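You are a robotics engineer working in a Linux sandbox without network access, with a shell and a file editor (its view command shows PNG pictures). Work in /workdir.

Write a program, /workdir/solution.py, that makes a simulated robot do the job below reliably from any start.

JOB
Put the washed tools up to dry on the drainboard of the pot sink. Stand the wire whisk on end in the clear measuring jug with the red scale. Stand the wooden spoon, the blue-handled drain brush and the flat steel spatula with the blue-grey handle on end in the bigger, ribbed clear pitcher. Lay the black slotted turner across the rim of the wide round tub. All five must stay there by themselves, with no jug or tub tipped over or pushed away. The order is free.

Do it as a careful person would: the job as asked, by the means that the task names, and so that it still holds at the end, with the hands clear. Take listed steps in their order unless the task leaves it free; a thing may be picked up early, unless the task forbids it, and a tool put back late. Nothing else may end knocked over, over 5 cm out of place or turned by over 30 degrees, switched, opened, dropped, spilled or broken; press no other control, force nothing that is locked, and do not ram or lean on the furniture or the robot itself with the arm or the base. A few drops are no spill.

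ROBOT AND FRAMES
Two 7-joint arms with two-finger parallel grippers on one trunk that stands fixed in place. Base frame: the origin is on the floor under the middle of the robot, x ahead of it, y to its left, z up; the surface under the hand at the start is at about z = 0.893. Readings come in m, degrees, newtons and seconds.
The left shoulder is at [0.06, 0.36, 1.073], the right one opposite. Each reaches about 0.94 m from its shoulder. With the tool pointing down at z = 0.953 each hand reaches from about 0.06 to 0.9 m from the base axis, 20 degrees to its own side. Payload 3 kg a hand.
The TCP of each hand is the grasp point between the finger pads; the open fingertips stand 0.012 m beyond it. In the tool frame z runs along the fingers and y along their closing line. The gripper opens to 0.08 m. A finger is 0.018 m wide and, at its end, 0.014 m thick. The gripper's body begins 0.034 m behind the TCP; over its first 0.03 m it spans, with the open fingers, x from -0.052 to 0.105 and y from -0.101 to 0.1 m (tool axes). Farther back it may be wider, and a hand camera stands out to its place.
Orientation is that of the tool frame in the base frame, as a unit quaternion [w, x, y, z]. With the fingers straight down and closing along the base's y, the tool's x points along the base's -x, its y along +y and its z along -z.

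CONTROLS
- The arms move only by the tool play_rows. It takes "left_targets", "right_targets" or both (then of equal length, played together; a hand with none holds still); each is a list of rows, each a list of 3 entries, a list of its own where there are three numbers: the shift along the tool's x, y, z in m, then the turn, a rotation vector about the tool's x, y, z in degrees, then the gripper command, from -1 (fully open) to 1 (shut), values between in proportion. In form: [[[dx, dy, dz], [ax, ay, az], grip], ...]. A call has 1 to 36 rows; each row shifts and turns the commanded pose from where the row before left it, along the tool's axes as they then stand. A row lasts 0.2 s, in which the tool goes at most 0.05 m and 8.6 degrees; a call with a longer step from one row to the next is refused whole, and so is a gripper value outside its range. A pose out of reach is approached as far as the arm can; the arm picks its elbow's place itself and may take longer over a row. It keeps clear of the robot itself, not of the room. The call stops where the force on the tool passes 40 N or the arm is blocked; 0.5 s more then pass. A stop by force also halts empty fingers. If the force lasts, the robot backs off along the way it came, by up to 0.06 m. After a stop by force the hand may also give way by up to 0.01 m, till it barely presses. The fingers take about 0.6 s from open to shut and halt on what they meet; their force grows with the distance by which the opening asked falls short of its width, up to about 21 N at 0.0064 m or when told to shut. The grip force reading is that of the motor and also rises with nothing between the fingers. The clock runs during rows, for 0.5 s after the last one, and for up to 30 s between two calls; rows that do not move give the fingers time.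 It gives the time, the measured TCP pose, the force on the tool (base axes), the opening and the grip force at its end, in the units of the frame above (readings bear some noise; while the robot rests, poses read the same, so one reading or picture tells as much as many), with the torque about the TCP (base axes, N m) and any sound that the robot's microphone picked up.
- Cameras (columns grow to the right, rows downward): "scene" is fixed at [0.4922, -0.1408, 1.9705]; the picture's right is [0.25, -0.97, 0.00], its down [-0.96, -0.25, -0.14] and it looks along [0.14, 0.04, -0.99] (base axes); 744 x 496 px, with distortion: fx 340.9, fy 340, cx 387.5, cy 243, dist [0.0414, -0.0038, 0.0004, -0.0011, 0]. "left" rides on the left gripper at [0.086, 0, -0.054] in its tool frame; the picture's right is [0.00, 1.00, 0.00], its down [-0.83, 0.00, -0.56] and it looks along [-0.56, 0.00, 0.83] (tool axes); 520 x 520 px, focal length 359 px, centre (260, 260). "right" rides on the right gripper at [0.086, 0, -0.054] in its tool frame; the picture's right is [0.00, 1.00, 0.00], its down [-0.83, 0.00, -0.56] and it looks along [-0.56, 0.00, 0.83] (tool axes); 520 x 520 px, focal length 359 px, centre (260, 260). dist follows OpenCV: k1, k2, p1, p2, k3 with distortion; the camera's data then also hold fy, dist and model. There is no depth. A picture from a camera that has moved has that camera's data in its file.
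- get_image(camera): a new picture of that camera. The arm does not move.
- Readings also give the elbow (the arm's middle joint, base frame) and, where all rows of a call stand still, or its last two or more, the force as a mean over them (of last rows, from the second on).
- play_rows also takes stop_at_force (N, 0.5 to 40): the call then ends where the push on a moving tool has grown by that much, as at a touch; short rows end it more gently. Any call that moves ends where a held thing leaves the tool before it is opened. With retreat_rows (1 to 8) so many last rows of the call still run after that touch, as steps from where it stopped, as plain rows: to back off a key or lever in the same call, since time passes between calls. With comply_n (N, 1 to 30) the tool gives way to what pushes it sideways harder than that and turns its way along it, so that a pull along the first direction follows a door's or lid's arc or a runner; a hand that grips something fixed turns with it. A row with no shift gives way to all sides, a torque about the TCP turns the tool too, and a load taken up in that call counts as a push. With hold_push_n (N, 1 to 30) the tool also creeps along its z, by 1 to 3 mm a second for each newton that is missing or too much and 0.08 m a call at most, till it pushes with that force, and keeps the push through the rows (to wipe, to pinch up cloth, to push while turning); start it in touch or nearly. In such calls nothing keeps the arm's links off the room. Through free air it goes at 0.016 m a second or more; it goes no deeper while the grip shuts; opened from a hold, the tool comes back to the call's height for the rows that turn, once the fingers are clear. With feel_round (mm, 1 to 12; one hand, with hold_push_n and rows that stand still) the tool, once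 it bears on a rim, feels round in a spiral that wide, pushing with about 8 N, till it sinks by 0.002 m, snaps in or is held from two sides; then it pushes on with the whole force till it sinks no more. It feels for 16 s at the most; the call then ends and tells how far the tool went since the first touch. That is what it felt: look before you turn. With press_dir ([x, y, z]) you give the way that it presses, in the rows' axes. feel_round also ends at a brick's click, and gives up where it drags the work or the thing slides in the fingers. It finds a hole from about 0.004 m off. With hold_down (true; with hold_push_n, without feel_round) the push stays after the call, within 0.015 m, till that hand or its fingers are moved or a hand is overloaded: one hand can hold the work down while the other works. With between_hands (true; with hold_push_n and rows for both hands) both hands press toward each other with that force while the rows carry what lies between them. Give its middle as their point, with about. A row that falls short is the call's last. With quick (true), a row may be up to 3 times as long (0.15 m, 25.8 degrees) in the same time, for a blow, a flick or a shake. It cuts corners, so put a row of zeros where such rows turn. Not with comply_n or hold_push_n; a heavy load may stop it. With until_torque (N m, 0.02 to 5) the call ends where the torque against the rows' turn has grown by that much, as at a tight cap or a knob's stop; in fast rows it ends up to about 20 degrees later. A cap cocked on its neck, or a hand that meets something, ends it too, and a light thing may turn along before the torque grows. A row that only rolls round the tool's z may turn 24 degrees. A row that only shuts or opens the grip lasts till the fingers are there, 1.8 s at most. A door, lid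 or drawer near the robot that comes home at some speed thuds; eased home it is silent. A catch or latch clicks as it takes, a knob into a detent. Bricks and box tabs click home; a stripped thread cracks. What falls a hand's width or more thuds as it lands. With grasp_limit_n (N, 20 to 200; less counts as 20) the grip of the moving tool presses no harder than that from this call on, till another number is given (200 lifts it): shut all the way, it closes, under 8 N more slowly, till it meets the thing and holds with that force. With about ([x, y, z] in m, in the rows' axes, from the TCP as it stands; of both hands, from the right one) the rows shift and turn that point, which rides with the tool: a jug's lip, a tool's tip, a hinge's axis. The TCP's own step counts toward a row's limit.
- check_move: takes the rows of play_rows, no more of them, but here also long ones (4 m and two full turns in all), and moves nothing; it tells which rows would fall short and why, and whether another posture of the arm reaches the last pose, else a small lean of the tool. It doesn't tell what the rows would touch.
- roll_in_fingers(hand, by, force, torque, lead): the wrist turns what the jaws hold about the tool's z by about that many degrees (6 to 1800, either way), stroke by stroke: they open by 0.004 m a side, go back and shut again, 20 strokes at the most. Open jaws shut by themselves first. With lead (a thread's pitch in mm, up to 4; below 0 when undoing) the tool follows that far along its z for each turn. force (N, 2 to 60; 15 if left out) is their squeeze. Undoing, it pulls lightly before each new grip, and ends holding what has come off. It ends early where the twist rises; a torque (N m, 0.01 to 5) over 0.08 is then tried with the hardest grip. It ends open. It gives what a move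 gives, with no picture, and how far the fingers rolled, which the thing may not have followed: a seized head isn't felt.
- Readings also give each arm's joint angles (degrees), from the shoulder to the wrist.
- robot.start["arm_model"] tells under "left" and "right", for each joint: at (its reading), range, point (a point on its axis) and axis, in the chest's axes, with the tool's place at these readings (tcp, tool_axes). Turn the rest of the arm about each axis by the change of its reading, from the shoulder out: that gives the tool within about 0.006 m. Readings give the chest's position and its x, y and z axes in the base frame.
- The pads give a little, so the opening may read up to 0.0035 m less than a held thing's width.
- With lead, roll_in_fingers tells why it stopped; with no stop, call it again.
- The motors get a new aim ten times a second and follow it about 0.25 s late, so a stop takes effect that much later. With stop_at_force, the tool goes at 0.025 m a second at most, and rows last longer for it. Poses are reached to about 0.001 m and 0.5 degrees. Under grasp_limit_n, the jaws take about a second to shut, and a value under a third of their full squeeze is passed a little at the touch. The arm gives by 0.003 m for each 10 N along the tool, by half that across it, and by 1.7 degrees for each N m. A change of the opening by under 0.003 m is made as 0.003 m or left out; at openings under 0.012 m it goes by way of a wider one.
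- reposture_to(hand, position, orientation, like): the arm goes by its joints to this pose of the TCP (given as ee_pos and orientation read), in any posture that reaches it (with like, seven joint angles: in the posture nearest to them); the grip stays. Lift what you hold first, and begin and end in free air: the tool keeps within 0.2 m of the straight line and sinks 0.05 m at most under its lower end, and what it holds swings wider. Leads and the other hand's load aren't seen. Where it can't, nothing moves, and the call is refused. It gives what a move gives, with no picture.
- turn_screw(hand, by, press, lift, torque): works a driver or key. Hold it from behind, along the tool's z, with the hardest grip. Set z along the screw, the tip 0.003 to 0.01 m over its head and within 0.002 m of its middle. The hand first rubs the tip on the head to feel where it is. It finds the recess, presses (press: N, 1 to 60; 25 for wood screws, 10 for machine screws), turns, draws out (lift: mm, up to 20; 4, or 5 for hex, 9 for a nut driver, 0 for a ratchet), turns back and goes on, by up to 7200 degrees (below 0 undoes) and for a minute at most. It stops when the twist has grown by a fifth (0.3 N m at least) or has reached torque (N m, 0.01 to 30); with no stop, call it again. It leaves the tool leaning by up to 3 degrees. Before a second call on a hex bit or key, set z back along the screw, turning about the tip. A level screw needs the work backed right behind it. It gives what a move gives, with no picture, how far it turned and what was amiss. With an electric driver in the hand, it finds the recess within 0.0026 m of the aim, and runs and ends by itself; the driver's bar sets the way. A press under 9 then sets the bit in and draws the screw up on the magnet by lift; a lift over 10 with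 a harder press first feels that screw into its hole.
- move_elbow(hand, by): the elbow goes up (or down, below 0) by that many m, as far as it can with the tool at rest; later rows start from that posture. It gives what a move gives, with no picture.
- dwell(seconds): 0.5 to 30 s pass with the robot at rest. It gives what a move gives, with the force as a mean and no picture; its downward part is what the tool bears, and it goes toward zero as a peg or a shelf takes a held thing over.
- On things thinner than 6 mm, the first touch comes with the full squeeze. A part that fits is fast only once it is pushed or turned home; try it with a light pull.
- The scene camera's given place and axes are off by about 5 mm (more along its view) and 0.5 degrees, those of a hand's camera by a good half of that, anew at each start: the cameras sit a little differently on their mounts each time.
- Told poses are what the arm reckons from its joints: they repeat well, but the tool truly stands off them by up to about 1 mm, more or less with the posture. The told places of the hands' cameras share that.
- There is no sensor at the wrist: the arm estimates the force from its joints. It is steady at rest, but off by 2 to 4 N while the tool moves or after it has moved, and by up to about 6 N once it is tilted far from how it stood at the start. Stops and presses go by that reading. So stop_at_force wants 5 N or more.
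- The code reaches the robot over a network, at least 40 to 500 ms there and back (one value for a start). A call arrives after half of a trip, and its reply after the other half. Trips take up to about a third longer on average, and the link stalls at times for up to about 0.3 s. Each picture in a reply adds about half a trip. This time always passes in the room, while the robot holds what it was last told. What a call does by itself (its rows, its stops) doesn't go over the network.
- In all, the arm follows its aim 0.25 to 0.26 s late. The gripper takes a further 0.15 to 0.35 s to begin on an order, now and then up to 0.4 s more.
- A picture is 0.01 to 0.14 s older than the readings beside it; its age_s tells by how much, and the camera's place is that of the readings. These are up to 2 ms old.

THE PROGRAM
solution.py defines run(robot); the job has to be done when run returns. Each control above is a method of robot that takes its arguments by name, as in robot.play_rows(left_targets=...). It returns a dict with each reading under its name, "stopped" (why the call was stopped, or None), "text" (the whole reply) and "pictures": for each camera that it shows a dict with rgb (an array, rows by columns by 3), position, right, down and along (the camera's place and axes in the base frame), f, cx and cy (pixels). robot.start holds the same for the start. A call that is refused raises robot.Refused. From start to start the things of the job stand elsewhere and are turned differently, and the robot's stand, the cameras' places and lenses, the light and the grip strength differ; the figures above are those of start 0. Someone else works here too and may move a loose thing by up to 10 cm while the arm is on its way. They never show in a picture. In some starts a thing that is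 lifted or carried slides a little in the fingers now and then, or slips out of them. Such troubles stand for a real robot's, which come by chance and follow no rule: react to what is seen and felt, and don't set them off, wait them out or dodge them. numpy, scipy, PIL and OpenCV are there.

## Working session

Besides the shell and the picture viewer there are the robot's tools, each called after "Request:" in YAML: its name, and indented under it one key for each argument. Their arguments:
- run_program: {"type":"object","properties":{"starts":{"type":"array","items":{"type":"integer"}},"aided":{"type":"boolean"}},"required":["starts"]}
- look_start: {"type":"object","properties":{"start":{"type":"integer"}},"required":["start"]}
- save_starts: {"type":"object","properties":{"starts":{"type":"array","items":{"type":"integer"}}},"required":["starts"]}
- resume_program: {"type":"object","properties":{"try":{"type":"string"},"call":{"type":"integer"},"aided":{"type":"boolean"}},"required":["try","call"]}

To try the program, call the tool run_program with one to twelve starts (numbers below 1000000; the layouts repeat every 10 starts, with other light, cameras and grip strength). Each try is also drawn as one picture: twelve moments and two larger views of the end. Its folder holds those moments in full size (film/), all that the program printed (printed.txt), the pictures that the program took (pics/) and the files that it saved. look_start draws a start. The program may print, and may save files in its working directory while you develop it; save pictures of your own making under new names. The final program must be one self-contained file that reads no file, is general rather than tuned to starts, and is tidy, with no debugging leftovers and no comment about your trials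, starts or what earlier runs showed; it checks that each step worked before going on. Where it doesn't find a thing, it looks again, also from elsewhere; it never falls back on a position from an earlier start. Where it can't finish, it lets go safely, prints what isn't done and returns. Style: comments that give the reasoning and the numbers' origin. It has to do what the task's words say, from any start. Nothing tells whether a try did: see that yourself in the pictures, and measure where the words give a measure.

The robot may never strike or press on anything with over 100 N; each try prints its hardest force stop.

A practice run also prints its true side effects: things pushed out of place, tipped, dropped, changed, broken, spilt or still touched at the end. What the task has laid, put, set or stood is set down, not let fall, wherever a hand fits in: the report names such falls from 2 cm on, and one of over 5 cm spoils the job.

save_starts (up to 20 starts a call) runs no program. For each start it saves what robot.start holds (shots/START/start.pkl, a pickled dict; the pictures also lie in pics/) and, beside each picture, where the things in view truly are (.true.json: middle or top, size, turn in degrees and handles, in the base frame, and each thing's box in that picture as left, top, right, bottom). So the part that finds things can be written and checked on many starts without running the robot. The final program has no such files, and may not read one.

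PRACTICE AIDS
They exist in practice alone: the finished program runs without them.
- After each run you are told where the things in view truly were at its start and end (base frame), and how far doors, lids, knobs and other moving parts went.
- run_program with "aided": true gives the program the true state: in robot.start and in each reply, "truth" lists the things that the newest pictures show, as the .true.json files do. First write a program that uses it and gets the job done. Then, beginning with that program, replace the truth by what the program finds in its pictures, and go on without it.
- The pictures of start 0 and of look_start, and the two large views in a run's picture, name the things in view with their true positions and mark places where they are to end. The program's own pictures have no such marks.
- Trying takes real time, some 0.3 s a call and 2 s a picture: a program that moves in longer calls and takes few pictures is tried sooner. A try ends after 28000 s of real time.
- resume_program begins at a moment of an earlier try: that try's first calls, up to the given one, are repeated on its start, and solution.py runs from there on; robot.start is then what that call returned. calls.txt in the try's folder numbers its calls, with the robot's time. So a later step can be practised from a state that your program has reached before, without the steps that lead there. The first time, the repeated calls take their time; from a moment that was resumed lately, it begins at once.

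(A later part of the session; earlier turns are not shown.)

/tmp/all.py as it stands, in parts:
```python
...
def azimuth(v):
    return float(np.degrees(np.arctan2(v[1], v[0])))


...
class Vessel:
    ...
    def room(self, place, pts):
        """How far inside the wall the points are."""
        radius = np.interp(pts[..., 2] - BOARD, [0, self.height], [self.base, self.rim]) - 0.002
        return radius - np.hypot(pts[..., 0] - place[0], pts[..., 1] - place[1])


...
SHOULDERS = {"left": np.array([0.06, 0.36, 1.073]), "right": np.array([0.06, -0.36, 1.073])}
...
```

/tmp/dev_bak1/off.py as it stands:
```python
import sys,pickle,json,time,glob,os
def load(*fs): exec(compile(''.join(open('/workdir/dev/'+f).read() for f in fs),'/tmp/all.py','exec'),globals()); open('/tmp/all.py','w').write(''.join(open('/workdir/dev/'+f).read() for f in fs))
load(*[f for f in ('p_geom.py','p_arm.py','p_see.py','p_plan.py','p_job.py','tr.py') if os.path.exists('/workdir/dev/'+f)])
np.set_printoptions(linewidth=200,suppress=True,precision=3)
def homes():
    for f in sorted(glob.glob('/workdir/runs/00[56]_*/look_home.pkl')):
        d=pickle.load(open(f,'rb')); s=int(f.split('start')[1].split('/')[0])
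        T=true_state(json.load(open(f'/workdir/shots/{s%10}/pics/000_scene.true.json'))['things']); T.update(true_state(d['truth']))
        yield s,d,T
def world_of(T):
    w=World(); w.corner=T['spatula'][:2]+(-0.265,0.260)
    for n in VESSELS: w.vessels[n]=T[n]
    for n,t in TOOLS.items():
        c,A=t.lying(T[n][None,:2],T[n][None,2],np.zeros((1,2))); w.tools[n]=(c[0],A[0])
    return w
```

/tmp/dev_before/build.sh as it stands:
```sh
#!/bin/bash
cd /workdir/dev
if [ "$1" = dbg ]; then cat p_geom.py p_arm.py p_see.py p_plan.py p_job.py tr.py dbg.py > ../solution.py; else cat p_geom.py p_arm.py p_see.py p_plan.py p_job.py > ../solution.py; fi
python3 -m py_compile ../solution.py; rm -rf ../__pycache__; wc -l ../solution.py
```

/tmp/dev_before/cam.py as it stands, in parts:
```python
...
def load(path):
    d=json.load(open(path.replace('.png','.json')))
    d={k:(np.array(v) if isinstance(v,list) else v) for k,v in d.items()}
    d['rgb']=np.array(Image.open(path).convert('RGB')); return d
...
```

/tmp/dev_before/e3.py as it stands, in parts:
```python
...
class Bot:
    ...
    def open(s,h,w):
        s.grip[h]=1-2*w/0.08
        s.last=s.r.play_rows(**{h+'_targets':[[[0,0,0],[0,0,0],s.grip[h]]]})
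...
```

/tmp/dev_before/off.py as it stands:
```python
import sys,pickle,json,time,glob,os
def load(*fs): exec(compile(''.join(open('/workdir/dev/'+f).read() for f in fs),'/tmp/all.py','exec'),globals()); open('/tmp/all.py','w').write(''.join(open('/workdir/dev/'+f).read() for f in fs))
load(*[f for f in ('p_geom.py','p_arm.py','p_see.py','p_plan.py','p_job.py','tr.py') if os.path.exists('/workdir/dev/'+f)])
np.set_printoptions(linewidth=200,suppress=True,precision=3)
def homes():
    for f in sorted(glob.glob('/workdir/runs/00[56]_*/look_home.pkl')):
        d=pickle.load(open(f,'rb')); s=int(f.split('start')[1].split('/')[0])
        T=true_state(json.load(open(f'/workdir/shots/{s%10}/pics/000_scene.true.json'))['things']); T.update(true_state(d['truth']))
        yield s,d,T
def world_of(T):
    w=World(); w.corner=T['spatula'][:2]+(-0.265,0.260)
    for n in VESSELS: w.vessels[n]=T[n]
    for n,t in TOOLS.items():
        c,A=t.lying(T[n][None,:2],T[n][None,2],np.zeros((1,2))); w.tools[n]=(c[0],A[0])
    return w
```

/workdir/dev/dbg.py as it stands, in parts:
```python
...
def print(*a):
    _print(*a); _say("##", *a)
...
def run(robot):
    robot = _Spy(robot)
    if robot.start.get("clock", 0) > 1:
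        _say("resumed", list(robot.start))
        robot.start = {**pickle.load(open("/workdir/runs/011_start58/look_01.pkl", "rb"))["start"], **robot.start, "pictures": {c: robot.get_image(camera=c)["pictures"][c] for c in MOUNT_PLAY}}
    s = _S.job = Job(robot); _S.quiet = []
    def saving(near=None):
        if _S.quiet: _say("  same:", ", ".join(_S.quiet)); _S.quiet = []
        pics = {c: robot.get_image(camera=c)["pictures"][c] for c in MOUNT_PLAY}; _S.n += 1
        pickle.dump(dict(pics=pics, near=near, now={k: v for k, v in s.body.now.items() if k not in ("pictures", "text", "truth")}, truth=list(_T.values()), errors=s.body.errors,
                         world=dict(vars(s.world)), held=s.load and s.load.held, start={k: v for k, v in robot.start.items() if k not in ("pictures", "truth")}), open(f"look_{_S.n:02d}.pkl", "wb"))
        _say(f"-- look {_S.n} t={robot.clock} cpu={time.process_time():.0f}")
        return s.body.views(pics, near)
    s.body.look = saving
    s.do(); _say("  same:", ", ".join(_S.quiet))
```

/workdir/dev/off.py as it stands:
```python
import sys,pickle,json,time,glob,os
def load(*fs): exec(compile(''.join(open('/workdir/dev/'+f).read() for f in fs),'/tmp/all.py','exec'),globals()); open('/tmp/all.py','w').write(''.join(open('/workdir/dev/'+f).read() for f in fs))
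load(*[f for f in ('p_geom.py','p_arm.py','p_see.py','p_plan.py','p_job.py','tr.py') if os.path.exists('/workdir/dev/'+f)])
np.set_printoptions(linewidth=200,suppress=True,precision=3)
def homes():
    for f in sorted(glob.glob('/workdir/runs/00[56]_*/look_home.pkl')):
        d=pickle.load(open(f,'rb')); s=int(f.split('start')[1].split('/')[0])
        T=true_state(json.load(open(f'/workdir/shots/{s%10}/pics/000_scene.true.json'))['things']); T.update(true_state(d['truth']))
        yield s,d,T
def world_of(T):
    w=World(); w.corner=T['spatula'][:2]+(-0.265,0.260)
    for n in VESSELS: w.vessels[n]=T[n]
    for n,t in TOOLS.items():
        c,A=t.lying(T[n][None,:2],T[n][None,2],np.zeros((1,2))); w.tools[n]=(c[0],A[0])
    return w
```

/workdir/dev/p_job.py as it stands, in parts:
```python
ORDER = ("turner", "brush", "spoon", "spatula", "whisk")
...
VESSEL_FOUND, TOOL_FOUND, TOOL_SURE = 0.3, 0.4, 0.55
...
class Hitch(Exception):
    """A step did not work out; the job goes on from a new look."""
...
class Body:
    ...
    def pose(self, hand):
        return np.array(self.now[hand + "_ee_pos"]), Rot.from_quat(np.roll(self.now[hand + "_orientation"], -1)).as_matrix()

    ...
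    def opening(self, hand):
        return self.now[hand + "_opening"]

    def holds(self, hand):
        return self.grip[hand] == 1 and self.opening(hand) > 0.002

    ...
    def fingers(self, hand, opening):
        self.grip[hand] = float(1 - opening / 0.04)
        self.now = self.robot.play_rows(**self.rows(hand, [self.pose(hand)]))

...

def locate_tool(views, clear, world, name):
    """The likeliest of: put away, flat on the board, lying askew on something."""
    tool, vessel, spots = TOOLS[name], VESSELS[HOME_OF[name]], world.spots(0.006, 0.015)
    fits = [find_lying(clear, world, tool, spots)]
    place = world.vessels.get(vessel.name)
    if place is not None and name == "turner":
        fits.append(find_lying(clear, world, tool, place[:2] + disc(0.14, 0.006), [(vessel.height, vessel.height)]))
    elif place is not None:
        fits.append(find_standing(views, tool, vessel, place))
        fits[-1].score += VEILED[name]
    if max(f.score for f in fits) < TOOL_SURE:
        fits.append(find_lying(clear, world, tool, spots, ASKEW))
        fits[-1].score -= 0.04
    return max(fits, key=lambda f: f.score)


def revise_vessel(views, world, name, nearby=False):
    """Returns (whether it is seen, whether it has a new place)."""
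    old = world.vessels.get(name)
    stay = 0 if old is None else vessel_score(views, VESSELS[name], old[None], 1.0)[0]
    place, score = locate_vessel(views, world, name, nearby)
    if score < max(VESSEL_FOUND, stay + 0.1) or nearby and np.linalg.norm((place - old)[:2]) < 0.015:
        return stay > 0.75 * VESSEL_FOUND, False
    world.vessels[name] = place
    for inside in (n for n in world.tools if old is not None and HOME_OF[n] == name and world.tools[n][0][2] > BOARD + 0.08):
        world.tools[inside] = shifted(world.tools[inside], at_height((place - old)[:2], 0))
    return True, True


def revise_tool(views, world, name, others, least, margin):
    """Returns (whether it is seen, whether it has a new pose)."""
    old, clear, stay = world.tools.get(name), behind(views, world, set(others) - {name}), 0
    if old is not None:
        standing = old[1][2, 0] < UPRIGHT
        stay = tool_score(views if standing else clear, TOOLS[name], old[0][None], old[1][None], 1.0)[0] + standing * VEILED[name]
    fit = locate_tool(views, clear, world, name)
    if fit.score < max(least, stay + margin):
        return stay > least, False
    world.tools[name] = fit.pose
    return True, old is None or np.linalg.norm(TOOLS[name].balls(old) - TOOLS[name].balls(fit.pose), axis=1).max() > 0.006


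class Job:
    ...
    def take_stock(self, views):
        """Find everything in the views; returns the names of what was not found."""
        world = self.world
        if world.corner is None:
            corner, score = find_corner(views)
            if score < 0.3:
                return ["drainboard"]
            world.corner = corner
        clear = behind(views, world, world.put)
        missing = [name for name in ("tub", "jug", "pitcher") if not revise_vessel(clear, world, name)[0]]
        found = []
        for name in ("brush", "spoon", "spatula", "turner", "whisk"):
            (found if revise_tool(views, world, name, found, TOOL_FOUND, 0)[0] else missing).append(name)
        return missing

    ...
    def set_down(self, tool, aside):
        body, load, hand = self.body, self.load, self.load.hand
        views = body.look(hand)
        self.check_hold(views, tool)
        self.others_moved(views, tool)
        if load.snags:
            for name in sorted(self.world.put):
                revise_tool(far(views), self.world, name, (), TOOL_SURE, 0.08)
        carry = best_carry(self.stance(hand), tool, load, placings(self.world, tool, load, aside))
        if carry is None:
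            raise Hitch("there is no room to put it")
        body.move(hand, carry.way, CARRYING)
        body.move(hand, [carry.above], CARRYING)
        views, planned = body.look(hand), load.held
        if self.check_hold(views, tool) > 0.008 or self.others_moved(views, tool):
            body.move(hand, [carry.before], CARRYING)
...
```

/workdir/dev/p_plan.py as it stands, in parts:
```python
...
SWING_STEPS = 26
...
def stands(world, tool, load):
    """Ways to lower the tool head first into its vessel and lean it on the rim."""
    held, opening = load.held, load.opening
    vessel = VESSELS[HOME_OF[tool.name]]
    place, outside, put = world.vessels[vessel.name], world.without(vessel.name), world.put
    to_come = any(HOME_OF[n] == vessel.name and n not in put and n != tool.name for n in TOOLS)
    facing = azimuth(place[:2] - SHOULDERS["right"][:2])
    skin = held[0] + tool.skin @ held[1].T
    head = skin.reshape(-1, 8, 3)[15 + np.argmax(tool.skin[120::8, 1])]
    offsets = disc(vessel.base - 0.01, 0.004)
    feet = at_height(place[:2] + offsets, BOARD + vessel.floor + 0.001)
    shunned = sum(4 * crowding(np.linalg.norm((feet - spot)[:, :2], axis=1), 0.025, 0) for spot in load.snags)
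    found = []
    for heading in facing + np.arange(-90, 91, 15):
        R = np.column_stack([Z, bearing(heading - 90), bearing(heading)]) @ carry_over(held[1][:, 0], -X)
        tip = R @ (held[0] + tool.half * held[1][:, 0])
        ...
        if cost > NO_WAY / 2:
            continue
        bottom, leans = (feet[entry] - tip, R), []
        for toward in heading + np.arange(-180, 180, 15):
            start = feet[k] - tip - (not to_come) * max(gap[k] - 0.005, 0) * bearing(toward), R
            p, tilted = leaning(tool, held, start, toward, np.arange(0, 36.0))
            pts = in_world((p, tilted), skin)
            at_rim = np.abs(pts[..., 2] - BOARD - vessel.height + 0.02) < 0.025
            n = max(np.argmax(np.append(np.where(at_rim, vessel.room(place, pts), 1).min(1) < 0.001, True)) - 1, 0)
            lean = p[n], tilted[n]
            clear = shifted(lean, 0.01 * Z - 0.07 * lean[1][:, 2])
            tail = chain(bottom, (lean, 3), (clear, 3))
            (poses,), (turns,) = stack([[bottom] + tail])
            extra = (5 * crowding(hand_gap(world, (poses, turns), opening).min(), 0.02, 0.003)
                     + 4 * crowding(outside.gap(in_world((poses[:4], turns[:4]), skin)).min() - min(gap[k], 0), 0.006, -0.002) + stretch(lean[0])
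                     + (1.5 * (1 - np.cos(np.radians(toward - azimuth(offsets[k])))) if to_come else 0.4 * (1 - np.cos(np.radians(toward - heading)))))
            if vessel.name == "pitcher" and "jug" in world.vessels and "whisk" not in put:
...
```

View /tmp/m.png

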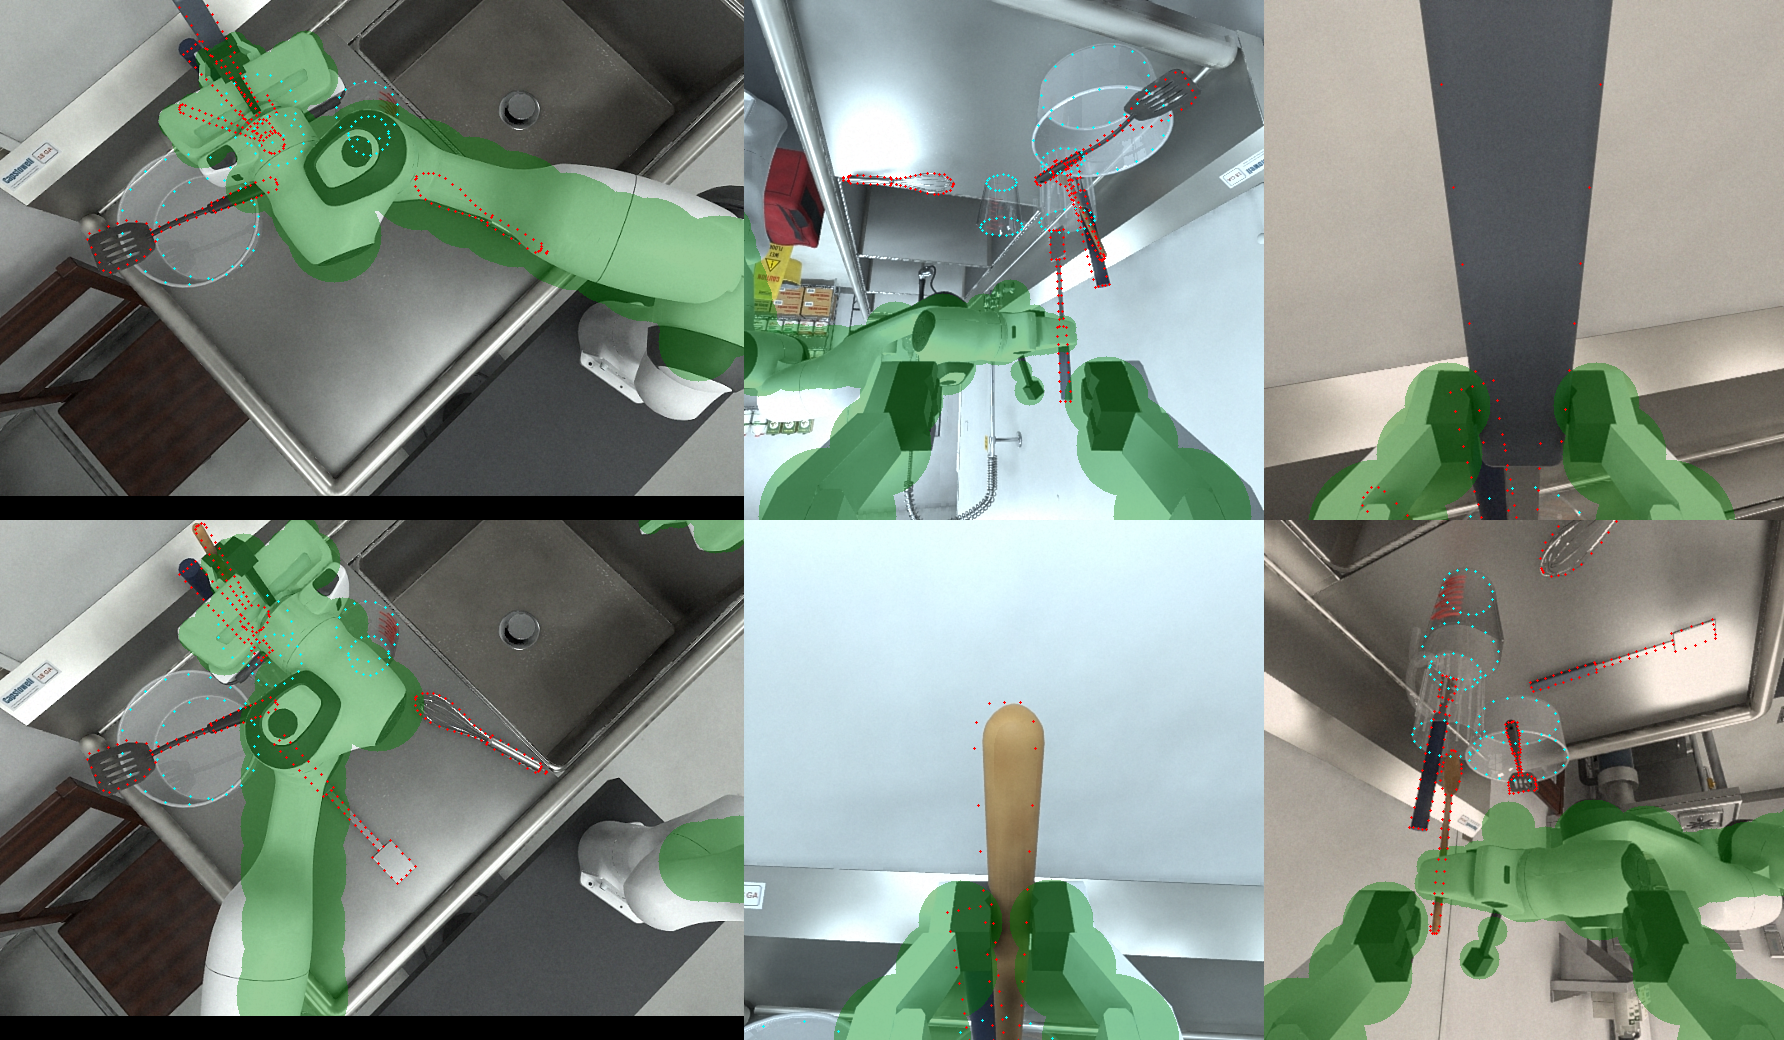

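```bash
cd /workdir; export OMP_NUM_THREADS=1; python3 dev/show.py 013_start60:20 013_start60:21; python3 - <<'E'
import pickle,glob
for n in (17,18,19,20,21):
    d=pickle.load(open(f'/workdir/runs/013_start60/look_{n}.pkl','rb'))
    T={o['name']:o for o in d['truth']}
    print(n,T['measure sink']['top'],T['measure sink']['yaw'],d['world']['vessels']['jug'])
E
tail -22 runs/013_start60/calls.txt | cut -c1-200
```

```text
17 [0.7, -0.299, 0.897] 93.0 [ 0.7038047  -0.30049015 90.22891007]
18 [0.7, -0.299, 0.897] 93.0 [ 0.7038047  -0.30049015 90.22891007]
19 [0.7, -0.299, 0.897] 93.0 [ 0.7038047  -0.30049015 90.22891007]
20 [0.7, -0.299, 0.897] 93.0 [ 0.7038047  -0.30049015 90.22891007]
21 [0.704, -0.305, 0.897] 100.0 [ 0.7038047  -0.30049015 90.22891007]
167 383.4 s get_image
168 383.7 s get_image
169 384.0 s get_image
170 386.5 s check_move
171 387.6 s play_rows
172 389.6 s play_rows
173 389.8 s get_image
174 390.2 s get_image
175 390.5 s get_image
176 399.1 s play_rows
177 401.2 s play_rows
178 404.1 s play_rows
179 405.5 s play_rows
180 407.8 s play_rows
181 408.1 s check_move
182 409.2 s play_rows
183 415.5 s play_rows
184 416.9 s reposture_to
185 418.2 s reposture_to
186 418.5 s get_image
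187 418.8 s get_image
188 419.2 s get_image
```

View /tmp/m.png

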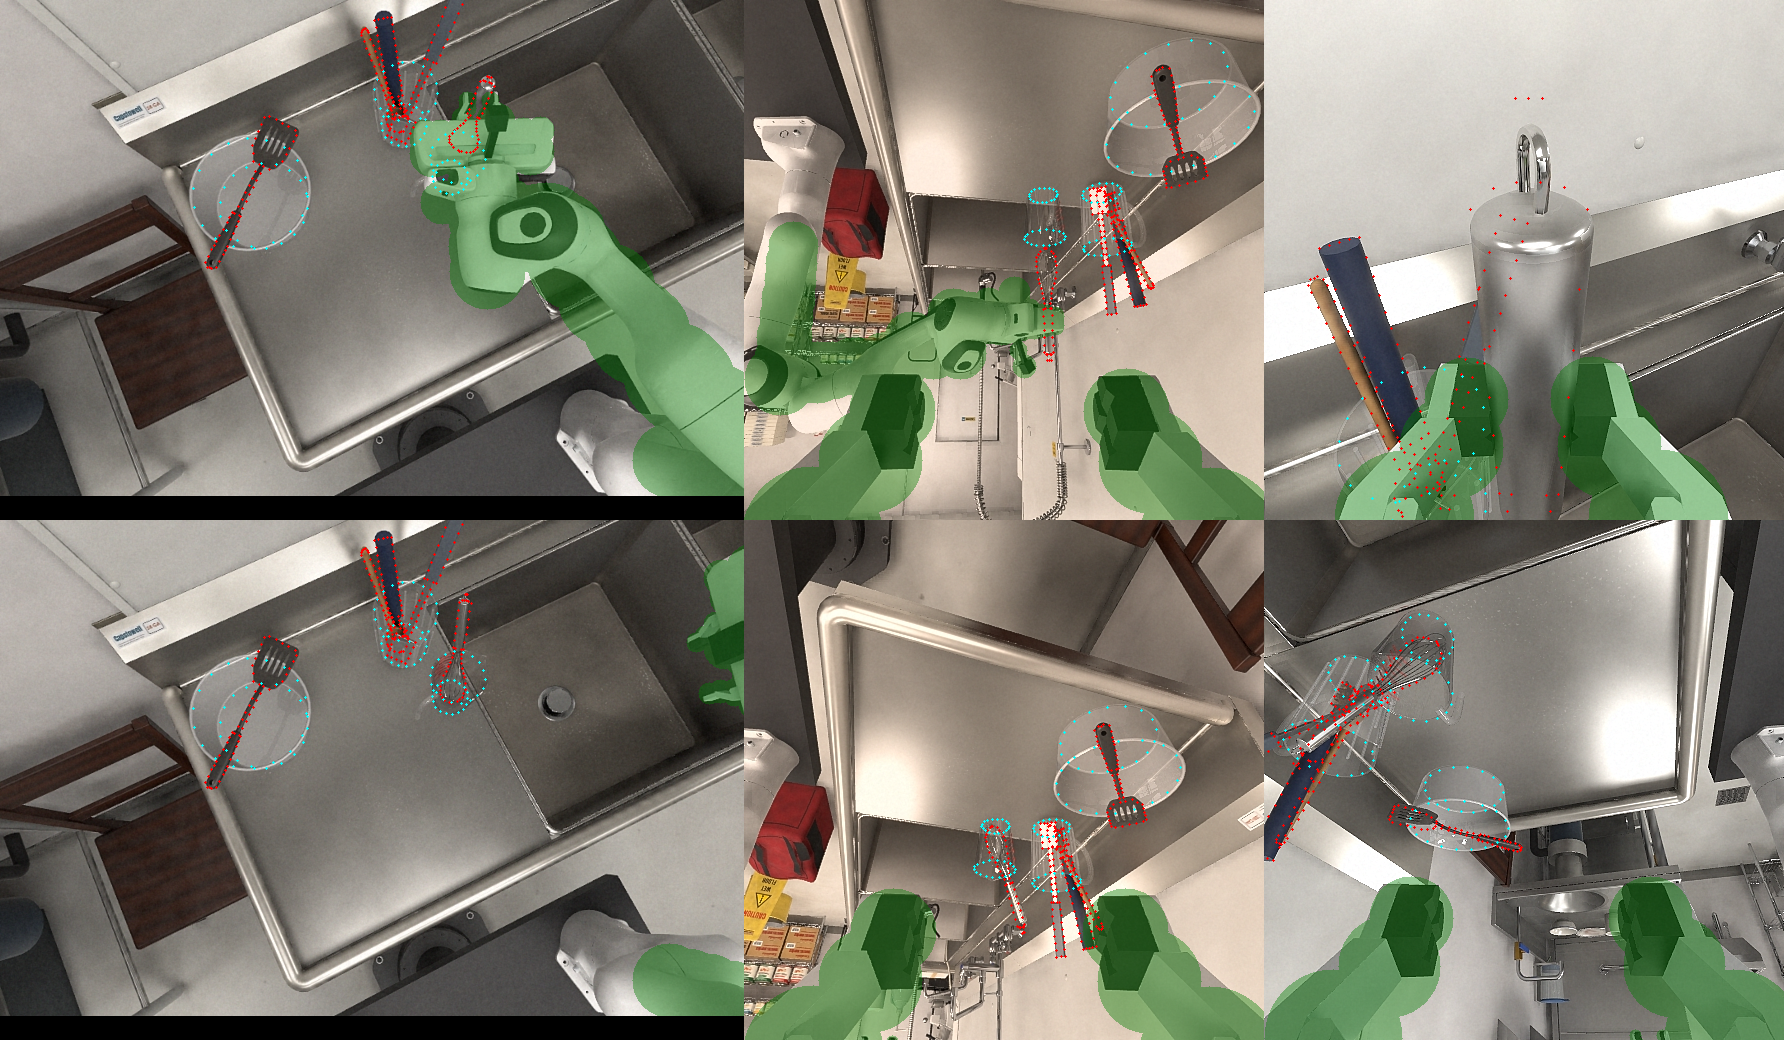

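```bash
cd /workdir; grep -B3 -A3 "Hitch\|planning anew" runs/013_start6[2678]/log.txt | cut -c17-220; grep -h "True True\|False False" runs/013_*/log.txt | awk '$1=="tub"||$1=="jug"||$1=="pitcher"' | grep -v " 0.00/" | cut -c1-120
```

```text
/log.txt-  same: tub 0.50/0.51, jug 0.90/0.91, pitcher 0.72/0.73, spatula 0.53/0.54, whisk 0.65/0.66
/log.txt--- look 12 t=210.9 cpu=73
/log.txt-  held 0.33/0.95 x [-4.1  3.8 -0.5  0.3  0.1] CHANGED c [ 0.811 -0.095  1.231] lean 11 to 167 err [ 2. -1.  2.]
/log.txt:## Hitch: the tool or its place has shifted
/log.txt--- look 13 t=214.6 cpu=74
/log.txt-  held 0.95/0.96 x [-0.2 -0.1 -0.   0.8  0.1] same c [ 0.683 -0.069  1.23 ] lean 11 to 166 err [ 2. -1.  2.]
/log.txt-  carry cost 4.8 head -13 tip 15 entry [-24.   4.] foot [-1. 16.] lean 13 to 77 z 1.1407

/log.txt-  same: tub 0.48/0.55, jug 0.73/0.73, pitcher 0.48/0.51, whisk 0.45/0.48
/log.txt--- look 18 t=296.7 cpu=98
/log.txt-  held 0.77/0.97 x [-0.1  8.8  0.4 -2.2  0. ] CHANGED c [ 0.842 -0.106  1.259] lean 0 to 159 err [-0. -1. -8.]
/log.txt:## Hitch: the tool or its place has shifted
/log.txt--- look 19 t=299.6 cpu=98
/log.txt-  held 1.00/1.10 x [-0.  -6.7  0.  -1.7  0.1] CHANGED c [ 0.714 -0.076  1.264] lean 0 to 28 err [-1. -0. -3.]
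/log.txt-  carry cost 3.0 head -13 tip 0 entry [-32.   4.] foot [-34.  -5.] lean 20 to 77 z 1.1471

/log.txt-  same: tub 0.37/0.38, jug 0.79/0.79, pitcher 0.66/0.67, brush 0.71/0.71, spoon 0.78/0.78, spatula 0.65/0.66, turner 0.67/0.68, whisk 0.59/0.59
/log.txt--- look 6 t=104.0 cpu=45
/log.txt-  stop: stopped in row 8 (left hand): the held thing left the tool; the comman ([0.3883, 0.1394, 0.9778], [0.4, -1.7, -0.7])
/log.txt:## Hitch: it slipped out of the fingers
/log.txt-  same: brush 0.60/0.61, tub 0.34/0.35, jug 0.88/0.88, pitcher 0.72/0.72, spatula 0.70/0.70, spoon 0.65/0.65, whisk 0.63/0.65
/log.txt--- look 7 t=123.1 cpu=49
/log.txt-  brush 0.00/0.71 True True put=False c [0.464 0.136 0.908] lean 90 to 178 err [-1. -0.  0.]

/log.txt-## Taking the turner with the left hand.
/log.txt--- look 2 t=38.6 cpu=24
/log.txt-  stop: stopped in row 1 (left hand): the held thing left the tool; the comman ([0.5025, -0.0553, 1.0071], [-0.6, 0.1, 1.8])
/log.txt:## Hitch: it slipped out of the fingers
/log.txt-  same: turner 0.49/0.49, tub 0.40/0.40, jug 0.91/0.91, pitcher 0.67/0.67, brush 0.56/0.56, spatula 0.65/0.66, spoon 0.58/0.58, whisk 0.54/0.54
/log.txt--- look 3 t=62.8 cpu=31
/log.txt-  turner 0.00/0.74 True True put=False c [ 0.46  -0.06   0.903] lean 90 to 10 err [-1. -1.  0.]

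/log.txt-  same: tub 0.37/0.37, jug 0.73/0.73, pitcher 0.55/0.56, brush 0.73/0.73, spoon 0.75/0.75, spatula 0.62/0.62, turner 0.62/0.64, whisk 0.47/0.48
/log.txt--- look 6 t=120.2 cpu=51
/log.txt-  brush 0.02/0.53 True True put=False c [0.389 0.092 0.908] lean 90 to -178 err [ 2. -1.  0.]
/log.txt:## Something has been moved; planning anew.
/log.txt-  plan brush left aside=False total 2.8 grasp 0.4 open 0.059 held [-80.  -0.   5.] cost 1.7 head 8 tip 0 entry [-8. -8.] foot [26.  7.] lean 6 to 23 z 1.1380 checks 10/0
/log.txt-  same: tub 0.33/0.36, jug 0.85/0.85, pitcher 0.58/0.58, spatula 0.62/0.63, spoon 0.60/0.60, whisk 0.56/0.58
/log.txt--- look 7 t=133.2 cpu=56
  jug 0.50/0.61 True True at [  0.709  -0.307 105.771] err [ 5. -2.]
  pitcher 0.42/0.53 True True at [  0.848  -0.141 241.646] err [ 28. -31.]
  pitcher 0.19/0.64 True True at [  0.818  -0.111 274.562] err [-2. -1.]
  pitcher 0.51/0.63 True True at [  0.845  -0.147 333.528] err [ 25. -37.]
  pitcher 0.27/0.63 True True at [  0.818  -0.112 273.557] err [-2. -2.]
  pitcher 0.51/0.62 True True at [  0.845  -0.147 333.626] err [ 25. -37.]
  pitcher 0.26/0.64 True True at [  0.817  -0.113 275.631] err [-3. -3.]
  pitcher 0.49/0.61 True True at [  0.844  -0.148 333.758] err [ 24. -38.]
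  pitcher 0.31/0.66 True True at [  0.818  -0.112 274.457] err [-2. -2.]
  tub 0.22/0.28 False False at [0.78  0.15  2.147] err [0. 0.]
```

```bash
cd /workdir; for n in tub jug pitcher; do echo $n; for f in runs/01[013]*/log.txt; do grep -m1 "^  $n 0.00" $f | awk '{printf "%s ", substr($2,6)}'; done | tr ' ' '\n' | sort -n | tr '\n' ' '; echo; done; for n in brush spoon spatula turner whisk; do echo $n; for f in runs/01[013]*/log.txt; do grep -m1 "^  $n 0.00" $f | awk '{printf "%s ", substr($2,6)}'; done | tr ' ' '\n' | sort -n | tr '\n' ' '; echo; done; grep -l "tub 0.22/0.28" runs/013*/log.txt; grep -h "Looking again" runs/01*/log.txt; for f in runs/01[013]*/log.txt; do echo -n "$(basename $(dirname $f)):$(grep -m1 '^  tub 0.00' $f | awk '{print substr($2,6)}') "; done
```

```text
tub
0.40 0.41 0.43 0.43 0.44 0.44 0.44 0.47 0.47 0.49 0.49 0.50 0.52 0.52 0.53 0.53 0.54 0.54 0.55 0.55 0.56 0.57 
jug
0.73 0.74 0.74 0.75 0.76 0.76 0.77 0.77 0.77 0.78 0.79 0.79 0.79 0.80 0.80 0.80 0.81 0.81 0.81 0.82 0.84 0.84 
pitcher
0.51 0.54 0.55 0.55 0.56 0.56 0.57 0.57 0.58 0.59 0.59 0.60 0.60 0.61 0.61 0.62 0.64 0.64 0.64 0.65 0.65 0.66 
brush
0.68 0.70 0.70 0.71 0.71 0.72 0.72 0.73 0.73 0.73 0.73 0.73 0.73 0.75 0.75 0.75 0.75 0.77 0.78 0.78 0.79 0.80 
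spoon
0.66 0.69 0.71 0.71 0.73 0.73 0.74 0.75 0.75 0.75 0.75 0.75 0.76 0.76 0.76 0.76 0.77 0.77 0.78 0.78 0.80 0.81 
spatula
0.58 0.59 0.60 0.61 0.62 0.64 0.64 0.65 0.65 0.65 0.66 0.66 0.66 0.67 0.67 0.67 0.68 0.68 0.68 0.68 0.68 0.69 
turner
0.66 0.67 0.68 0.68 0.69 0.70 0.70 0.70 0.70 0.70 0.70 0.71 0.72 0.72 0.72 0.72 0.72 0.73 0.74 0.76 0.77 0.78 
whisk
0.48 0.49 0.53 0.53 0.53 0.55 0.56 0.57 0.57 0.57 0.57 0.57 0.58 0.59 0.59 0.59 0.60 0.60 0.61 0.61 0.62 0.65 
runs/013_start66/log.txt
## Looking again from elsewhere for: whisk
010_start44:0.43 010_start45:0.56 010_start46:0.44 010_start47:0.50 011_start48:0.54 011_start49:0.47 011_start50:0.44 011_start51:0.55 011_start52:0.47 011_start53:0.40 011_start58:0.49 011_start59:0.53 013_start60:0.52 013_start61:0.55 013_start62:0.52 013_start63:0.53 013_start64:0.57 013_start65:0.49 013_start66:0.41 013_start67:0.43 013_start68:0.44 013_start69:0.54 
```

```bash
cd /workdir; export OMP_NUM_THREADS=1 OPENBLAS_NUM_THREADS=1; python3 - <<'E'
def rep(a,b):
    global s
    assert s.count(a)==1,(a,s.count(a)); s=s.replace(a,b)
p='/workdir/dev/p_job.py'; s=open(p).read()
rep('''def locate_tool(views, clear, world, name):''','''def locate_tool(views, clear, world, name, may_be_put):''')
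rep('''    place = world.vessels.get(vessel.name)
''','''    place = world.vessels.get(vessel.name) if may_be_put else None
''')
rep('''    if score < max(VESSEL_FOUND, stay + 0.1) or nearby and np.linalg.norm((place - old)[:2]) < 0.015:''',
'''    if score < max(VESSEL_FOUND, stay + 0.1) or nearby and (stay > 0.6 * score or np.linalg.norm((place - old)[:2]) < 0.015):''')
rep('''def revise_tool(views, world, name, others, least, margin):''','''def revise_tool(views, world, name, others, least, margin, may_be_put=False):''')
rep('locate_tool(views, clear, world, name)\n    if fit','locate_tool(views, clear, world, name, may_be_put)\n    if fit')
rep('found, TOOL_FOUND, 0)[0]','found, TOOL_FOUND, 0, True)[0]')
rep('name, (), TOOL_SURE, 0.08)','name, (), TOOL_SURE, 0.08, True)')
open(p,'w').write(s)
p='/workdir/dev/p_plan.py'; s=open(p).read()
rep('''vessel.room(place, pts), 1).min(1) < 0.001, True))''','''vessel.room(place, pts), 1).min(1) < slack, True))''')
rep('''    facing = azimuth(place[:2] - SHOULDERS["right"][:2])
''','''    facing, slack = azimuth(place[:2] - SHOULDERS["right"][:2]), 0.001 if to_come else 0.005
''')
open(p,'w').write(s)
p='/workdir/dev/dbg.py'; s=open(p).read()
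rep('others, least, margin):','others, least, margin, *a):')
rep('''    s.body.look = saving
''','''    s.body.look = saving
    if DROPS:
        rng = np.random.default_rng(int(1e4 * sum(robot.start["left_ee_pos"])) + int(robot.start["pictures"]["scene"]["rgb"].sum()))
        todo, move = set(rng.choice(ORDER, DROPS, replace=False)), s.body.move
        def dropping(hand, path, pace, touch=None):
            name = s.load and next((n for n in ORDER if n not in s.world.tools), None)
            if name in todo and len(path) == SWING_STEPS and s.body.holds(hand):
                todo.remove(name); k = int(rng.integers(3, SWING_STEPS)); move(hand, path[:k], pace)
                print("TEST DROP", name, k, s.body.pose(hand)[0].round(2))
                s.body.fingers(hand, s.body.opening(hand) + 0.012); s.body.fingers(hand, 0)
                raise Hitch("it slipped out of the fingers")
            return move(hand, path, pace, touch)
        s.body.move = dropping
''')
rep('_T = {}\n','_T = {}\nDROPS = 2\n')
open(p,'w').write(s)
E
dev/build.sh dbg
```

```text
1420 ../solution.py
```

Request:
run_program:
  starts: [70,71,72,73,74,75]
  aided: true

```text
start 70: the program ran to its end; ended at 512 s after 236 calls; force stops 0; side effects: whisk was dropped, not set down; drain brush was dropped, not set down; picture: runs/014_start70/film.png
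truly, at the start (base frame, m): whisk middle [0.48, -0.26, 0.92], turned 0.0 degrees; measure sink top [0.7, -0.299, 0.897], turned 93.0 degrees; wooden spoon middle [0.481, 0.166, 0.901], turned -174.0 degrees; pitcher sink top [0.86, -0.261, 0.897], turned -6.0 degrees; drain brush middle [0.52, 0.09, 0.908], turned -90.0 degrees; grey-handled spatula middle [0.567, -0.01, 0.898], turned 0.0 degrees; turner middle [0.52, -0.12, 0.903], turned 0.0 degrees; round tub middle [0.83, 0.1, 0.947], turned -90.0 degrees; measuring jug middle [0.699, -0.273, 0.961], turned 93.0 degrees; pitcher middle [0.892, -0.264, 0.977], turned -6.0 degrees
truly, at the end (base frame, m): measure sink top [0.701, -0.294, 0.897], turned 78.0 degrees; wooden spoon middle [0.879, -0.217, 1.043], turned -117.0 degrees; pitcher sink top [0.86, -0.261, 0.897], turned -5.0 degrees; drain brush middle [0.903, -0.255, 1.058], turned -83.0 degrees; grey-handled spatula middle [0.886, -0.305, 1.051], turned -45.0 degrees; turner middle [0.826, 0.099, 1.008], turned -50.0 degrees; round tub middle [0.83, 0.1, 0.947], turned -90.0 degrees
Taking the turner with the left hand.
Taking the brush with the right hand.
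TEST DROP brush 11 [ 0.56 -0.08  1.25]
Hitch: it slipped out of the fingers
Taking the brush with the right hand.
Taking the spoon with the right hand.
Hitch: it slipped out of the fingers
Taking the spoon with the right hand.
Taking the spatula with the right hand.
Taking the whisk with the right hand.
TEST DROP whisk 18 [ 0.53 -0.25  1.21]
Hitch: it slipped out of the fingers
Looking again from elsewhere for: whisk
Looking again from elsewhere for: whisk
Hitch: it found no way there; nothing moved
Hitch: it found no way there; nothing moved
Not done: whisk

start 71: the program crashed; ended at 548 s after 251 calls; force stops 0; side effects: none; picture: runs/014_start71/film.png
truly, at the start (base frame, m): whisk middle [0.393, -0.14, 0.92], turned 173.0 degrees; measure sink top [0.65, -0.15, 0.897], turned 0.0 degrees; wooden spoon middle [0.378, 0.279, 0.901], turned 5.0 degrees; pitcher sink top [0.77, -0.01, 0.897], turned -90.0 degrees; drain brush middle [0.42, 0.19, 0.908], turned -90.0 degrees; grey-handled spatula middle [0.467, 0.09, 0.898], turned 0.0 degrees; turner middle [0.42, -0.02, 0.903], turned 0.0 degrees; round tub middle [0.73, 0.2, 0.947], turned -90.0 degrees; measuring jug middle [0.676, -0.15, 0.961], turned 0.0 degrees; pitcher middle [0.77, -0.042, 0.977], turned -90.0 degrees
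truly, at the end (base frame, m): whisk middle [0.393, -0.14, 0.92], turned 173.0 degrees; measure sink top [0.65, -0.15, 0.897], turned 0.0 degrees; wooden spoon middle [0.378, 0.279, 0.901], turned 5.0 degrees; pitcher sink top [0.77, -0.01, 0.897], turned -90.0 degrees; drain brush middle [0.768, -0.052, 1.054], turned 152.0 degrees; grey-handled spatula middle [0.54, 0.063, 0.898], turned -10.0 degrees; turner middle [0.745, 0.199, 1.009], turned 84.0 degrees; round tub middle [0.729, 0.199, 0.947], turned -90.0 degrees; left swing spout middle [0.694, -0.812, 1.261], turned to 0.0 degrees (shut -15.0, open 110.0)
truly, parts that move: left swing spout turns from -15 (shut) to 110 (open) degrees: 0 at the start, 0 to 0 on the way, 0 at the end
Taking the turner with the left hand.
TEST DROP turner 17 [0.59 0.09 1.15]
Hitch: it slipped out of the fingers
Looking again from elsewhere for: turner
Taking the turner with the left hand.
Taking the brush with the right hand.
Taking the spoon with the right hand.
Hitch: the fingers came down on something
Taking the spoon with the right hand.
Hitch: the arm fell short
Taking the spoon with the right hand.
Hitch: the arm fell short
Taking the spoon with the right hand.
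Hitch: the fingers came down on something
Taking the spoon with the right hand.
Hitch: the arm fell short
Taking the spoon with the right hand.
Hitch: the arm fell short
Taking the spatula with the right hand.
TEST DROP spatula 8 [0.56 0.08 1.2 ]
Hitch: it slipped out of the fingers
Traceback (most recent call last):
  File "solution.py", line 1420, in run
    s.do(); _say("  same:", ", ".join(_S.quiet))
    ~~~~^^
  File "solution.py", line 1316, in do
    for plan in iter(self.next_plan, None):
                ~~~~^^^^^^^^^^^^^^^^^^^^^^
  File "solution.py", line 1307, in next_plan
    plan = best_plan(world, stances, TOOLS[name], aside=True) or plan
           ~~~~~~~~~^^^^^^^^^^^^^^^^^^^^^^^^^^^^^^^^^^^^^^^^^
TypeError: _wrap.<locals>.g() got an unexpected keyword argument 'aside'

start 72: the program ran to its end; ended at 594 s after 286 calls; force stops 0; side effects: none; picture: runs/014_start72/film.png
truly, at the start (base frame, m): whisk middle [0.519, -0.242, 0.92], turned 3.0 degrees; measure sink top [0.75, -0.25, 0.897], turned 0.0 degrees; wooden spoon middle [0.52, 0.18, 0.901], turned 0.0 degrees; pitcher sink top [0.87, -0.11, 0.897], turned -90.0 degrees; drain brush middle [0.52, 0.09, 0.908], turned -90.0 degrees; grey-handled spatula middle [0.567, -0.01, 0.898], turned 0.0 degrees; turner middle [0.52, -0.12, 0.903], turned 0.0 degrees; round tub middle [0.83, 0.1, 0.947], turned -90.0 degrees; measuring jug middle [0.776, -0.25, 0.961], turned 0.0 degrees; pitcher middle [0.87, -0.142, 0.977], turned -90.0 degrees
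truly, at the end (base frame, m): whisk middle [0.777, -0.268, 1.027], turned 155.0 degrees; measure sink top [0.75, -0.25, 0.897], turned 0.0 degrees; wooden spoon middle [0.864, -0.065, 1.038], turned -74.0 degrees; pitcher sink top [0.871, -0.109, 0.897], turned -91.0 degrees; drain brush middle [0.915, -0.105, 1.058], turned -55.0 degrees; grey-handled spatula middle [0.813, -0.099, 1.065], turned -16.0 degrees; turner middle [0.821, 0.114, 1.008], turned -40.0 degrees; round tub middle [0.83, 0.1, 0.947], turned -90.0 degrees
Taking the turner with the left hand.
Something has been moved; planning anew.
Taking the brush with the right hand.
TEST DROP brush 9 [ 0.56 -0.02  1.22]
Hitch: it slipped out of the fingers
Taking the brush with the right hand.
Hitch: the fingers did not close on its handle
Taking the brush with the right hand.
Hitch: the fingers did not close on its handle
Taking the brush with the right hand.
Taking the spoon with the left hand.
Taking the spatula with the right hand.
TEST DROP spatula 9 [ 0.63 -0.12  1.14]
Hitch: it slipped out of the fingers
Taking the spatula with the right hand.
Taking the whisk with the right hand.
All five tools are put up to dry.

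start 73: the program ran to its end; ended at 540 s after 266 calls; force stops 0; side effects: none; picture: runs/014_start73/film.png
truly, at the start (base frame, m): whisk middle [0.438, -0.293, 0.92], turned 18.0 degrees; measure sink top [0.7, -0.25, 0.897], turned 0.0 degrees; wooden spoon middle [0.438, 0.157, 0.901], turned -2.0 degrees; pitcher sink top [0.82, -0.11, 0.897], turned -90.0 degrees; drain brush middle [0.47, 0.09, 0.908], turned -90.0 degrees; grey-handled spatula middle [0.517, -0.01, 0.898], turned 0.0 degrees; turner middle [0.521, -0.112, 0.903], turned 175.0 degrees; round tub middle [0.78, 0.1, 0.947], turned -90.0 degrees; measuring jug middle [0.726, -0.25, 0.961], turned 0.0 degrees; pitcher middle [0.82, -0.142, 0.977], turned -90.0 degrees
truly, at the end (base frame, m): whisk middle [0.728, -0.271, 1.025], turned 148.0 degrees; measure sink top [0.7, -0.25, 0.897], turned 0.0 degrees; wooden spoon middle [0.853, -0.079, 1.03], turned -165.0 degrees; drain brush middle [0.857, -0.1, 1.057], turned 64.0 degrees; grey-handled spatula middle [0.83, -0.058, 1.049], turned 84.0 degrees; turner middle [0.76, 0.106, 1.009], turned 79.0 degrees; round tub middle [0.78, 0.1, 0.947], turned -90.0 degrees
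Taking the turner with the left hand.
Taking the brush with the right hand.
TEST DROP brush 11 [ 0.54 -0.04  1.25]
Hitch: it slipped out of the fingers
Taking the brush with the left hand.
Taking the spoon with the left hand.
Taking the spatula with the left hand.
Taking the whisk with the left hand.
Something has been moved; planning anew.
TEST DROP whisk 4 [ 0.43 -0.28  1.06]
Hitch: it slipped out of the fingers
Taking the whisk with the right hand.
Hitch: the tool or its place has shifted
All five tools are put up to dry.

start 74: the program crashed; ended at 285 s after 161 calls; force stops 0; side effects: none; picture: runs/014_start74/film.png
truly, at the start (base frame, m): whisk middle [0.48, -0.16, 0.92], turned 0.0 degrees; measure sink top [0.75, -0.15, 0.897], turned 0.0 degrees; wooden spoon middle [0.52, 0.28, 0.901], turned 0.0 degrees; pitcher sink top [0.87, -0.01, 0.897], turned -90.0 degrees; drain brush middle [0.517, 0.215, 0.908], turned -88.0 degrees; grey-handled spatula middle [0.567, 0.09, 0.898], turned 0.0 degrees; turner middle [0.544, -0.034, 0.903], turned -178.0 degrees; round tub middle [0.875, 0.2, 0.947], turned 1.0 degrees; measuring jug middle [0.776, -0.15, 0.961], turned 0.0 degrees; pitcher middle [0.87, -0.042, 0.977], turned -90.0 degrees
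truly, at the end (base frame, m): whisk middle [0.48, -0.16, 0.92], turned 0.0 degrees; measure sink top [0.75, -0.15, 0.897], turned 0.0 degrees; wooden spoon middle [0.901, -0.023, 1.027], turned -173.0 degrees; pitcher sink top [0.87, -0.01, 0.897], turned -90.0 degrees; drain brush middle [0.839, 0.008, 1.046], turned -120.0 degrees; grey-handled spatula middle [0.567, 0.09, 0.898], turned 0.0 degrees; turner middle [0.845, 0.195, 1.008], turned -50.0 degrees; round tub middle [0.875, 0.2, 0.947], turned 1.0 degrees
Taking the turner with the left hand.
Taking the brush with the left hand.
Something has been moved; planning anew.
TEST DROP brush 6 [0.53 0.1  1.1 ]
Hitch: it slipped out of the fingers
Taking the brush with the left hand.
Taking the spoon with the right hand.
Traceback (most recent call last):
  File "solution.py", line 1420, in run
    s.do(); _say("  same:", ", ".join(_S.quiet))
    ~~~~^^
  File "solution.py", line 1316, in do
    for plan in iter(self.next_plan, None):
                ~~~~^^^^^^^^^^^^^^^^^^^^^^
  File "solution.py", line 1307, in next_plan
    plan = best_plan(world, stances, TOOLS[name], aside=True) or plan
           ~~~~~~~~~^^^^^^^^^^^^^^^^^^^^^^^^^^^^^^^^^^^^^^^^^
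TypeError: _wrap.<locals>.g() got an unexpected keyword argument 'aside'

start 75: the program crashed; ended at 454 s after 211 calls; force stops 0; side effects: none; picture: runs/014_start75/film.png
truly, at the start (base frame, m): whisk middle [0.379, -0.159, 0.92], turned 180.0 degrees; measure sink top [0.65, -0.2, 0.897], turned 0.0 degrees; wooden spoon middle [0.42, 0.23, 0.901], turned 0.0 degrees; pitcher sink top [0.77, -0.06, 0.897], turned -90.0 degrees; drain brush middle [0.42, 0.14, 0.908], turned -90.0 degrees; grey-handled spatula middle [0.467, 0.04, 0.898], turned 0.0 degrees; turner middle [0.471, -0.048, 0.903], turned 179.0 degrees; round tub middle [0.73, 0.15, 0.947], turned -90.0 degrees; measuring jug middle [0.676, -0.2, 0.961], turned 0.0 degrees; pitcher middle [0.77, -0.092, 0.977], turned -90.0 degrees
truly, at the end (base frame, m): whisk middle [0.439, -0.213, 0.918], turned -173.0 degrees; measure sink top [0.65, -0.2, 0.897], turned 0.0 degrees; wooden spoon middle [0.812, -0.084, 1.041], turned 174.0 degrees; pitcher sink top [0.77, -0.06, 0.897], turned -90.0 degrees; drain brush middle [0.799, -0.055, 1.057], turned 119.0 degrees; grey-handled spatula middle [0.797, -0.018, 1.049], turned 59.0 degrees; turner middle [0.727, 0.153, 1.009], turned 139.0 degrees; round tub middle [0.73, 0.15, 0.947], turned -90.0 degrees
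Taking the turner with the left hand.
Taking the brush with the left hand.
Taking the spoon with the right hand.
Taking the spatula with the left hand.
TEST DROP spatula 11 [ 0.57 -0.03  1.25]
Hitch: it slipped out of the fingers
Taking the spatula with the left hand.
Taking the whisk with the left hand.
TEST DROP whisk 11 [ 0.48 -0.19  1.14]
Hitch: it slipped out of the fingers
Traceback (most recent call last):
  File "solution.py", line 1420, in run
    s.do(); _say("  same:", ", ".join(_S.quiet))
    ~~~~^^
  File "solution.py", line 1316, in do
    for plan in iter(self.next_plan, None):
                ~~~~^^^^^^^^^^^^^^^^^^^^^^
  File "solution.py", line 1307, in next_plan
    plan = best_plan(world, stances, TOOLS[name], aside=True) or plan
           ~~~~~~~~~^^^^^^^^^^^^^^^^^^^^^^^^^^^^^^^^^^^^^^^^^
TypeError: _wrap.<locals>.g() got an unexpected keyword argument 'aside'
```

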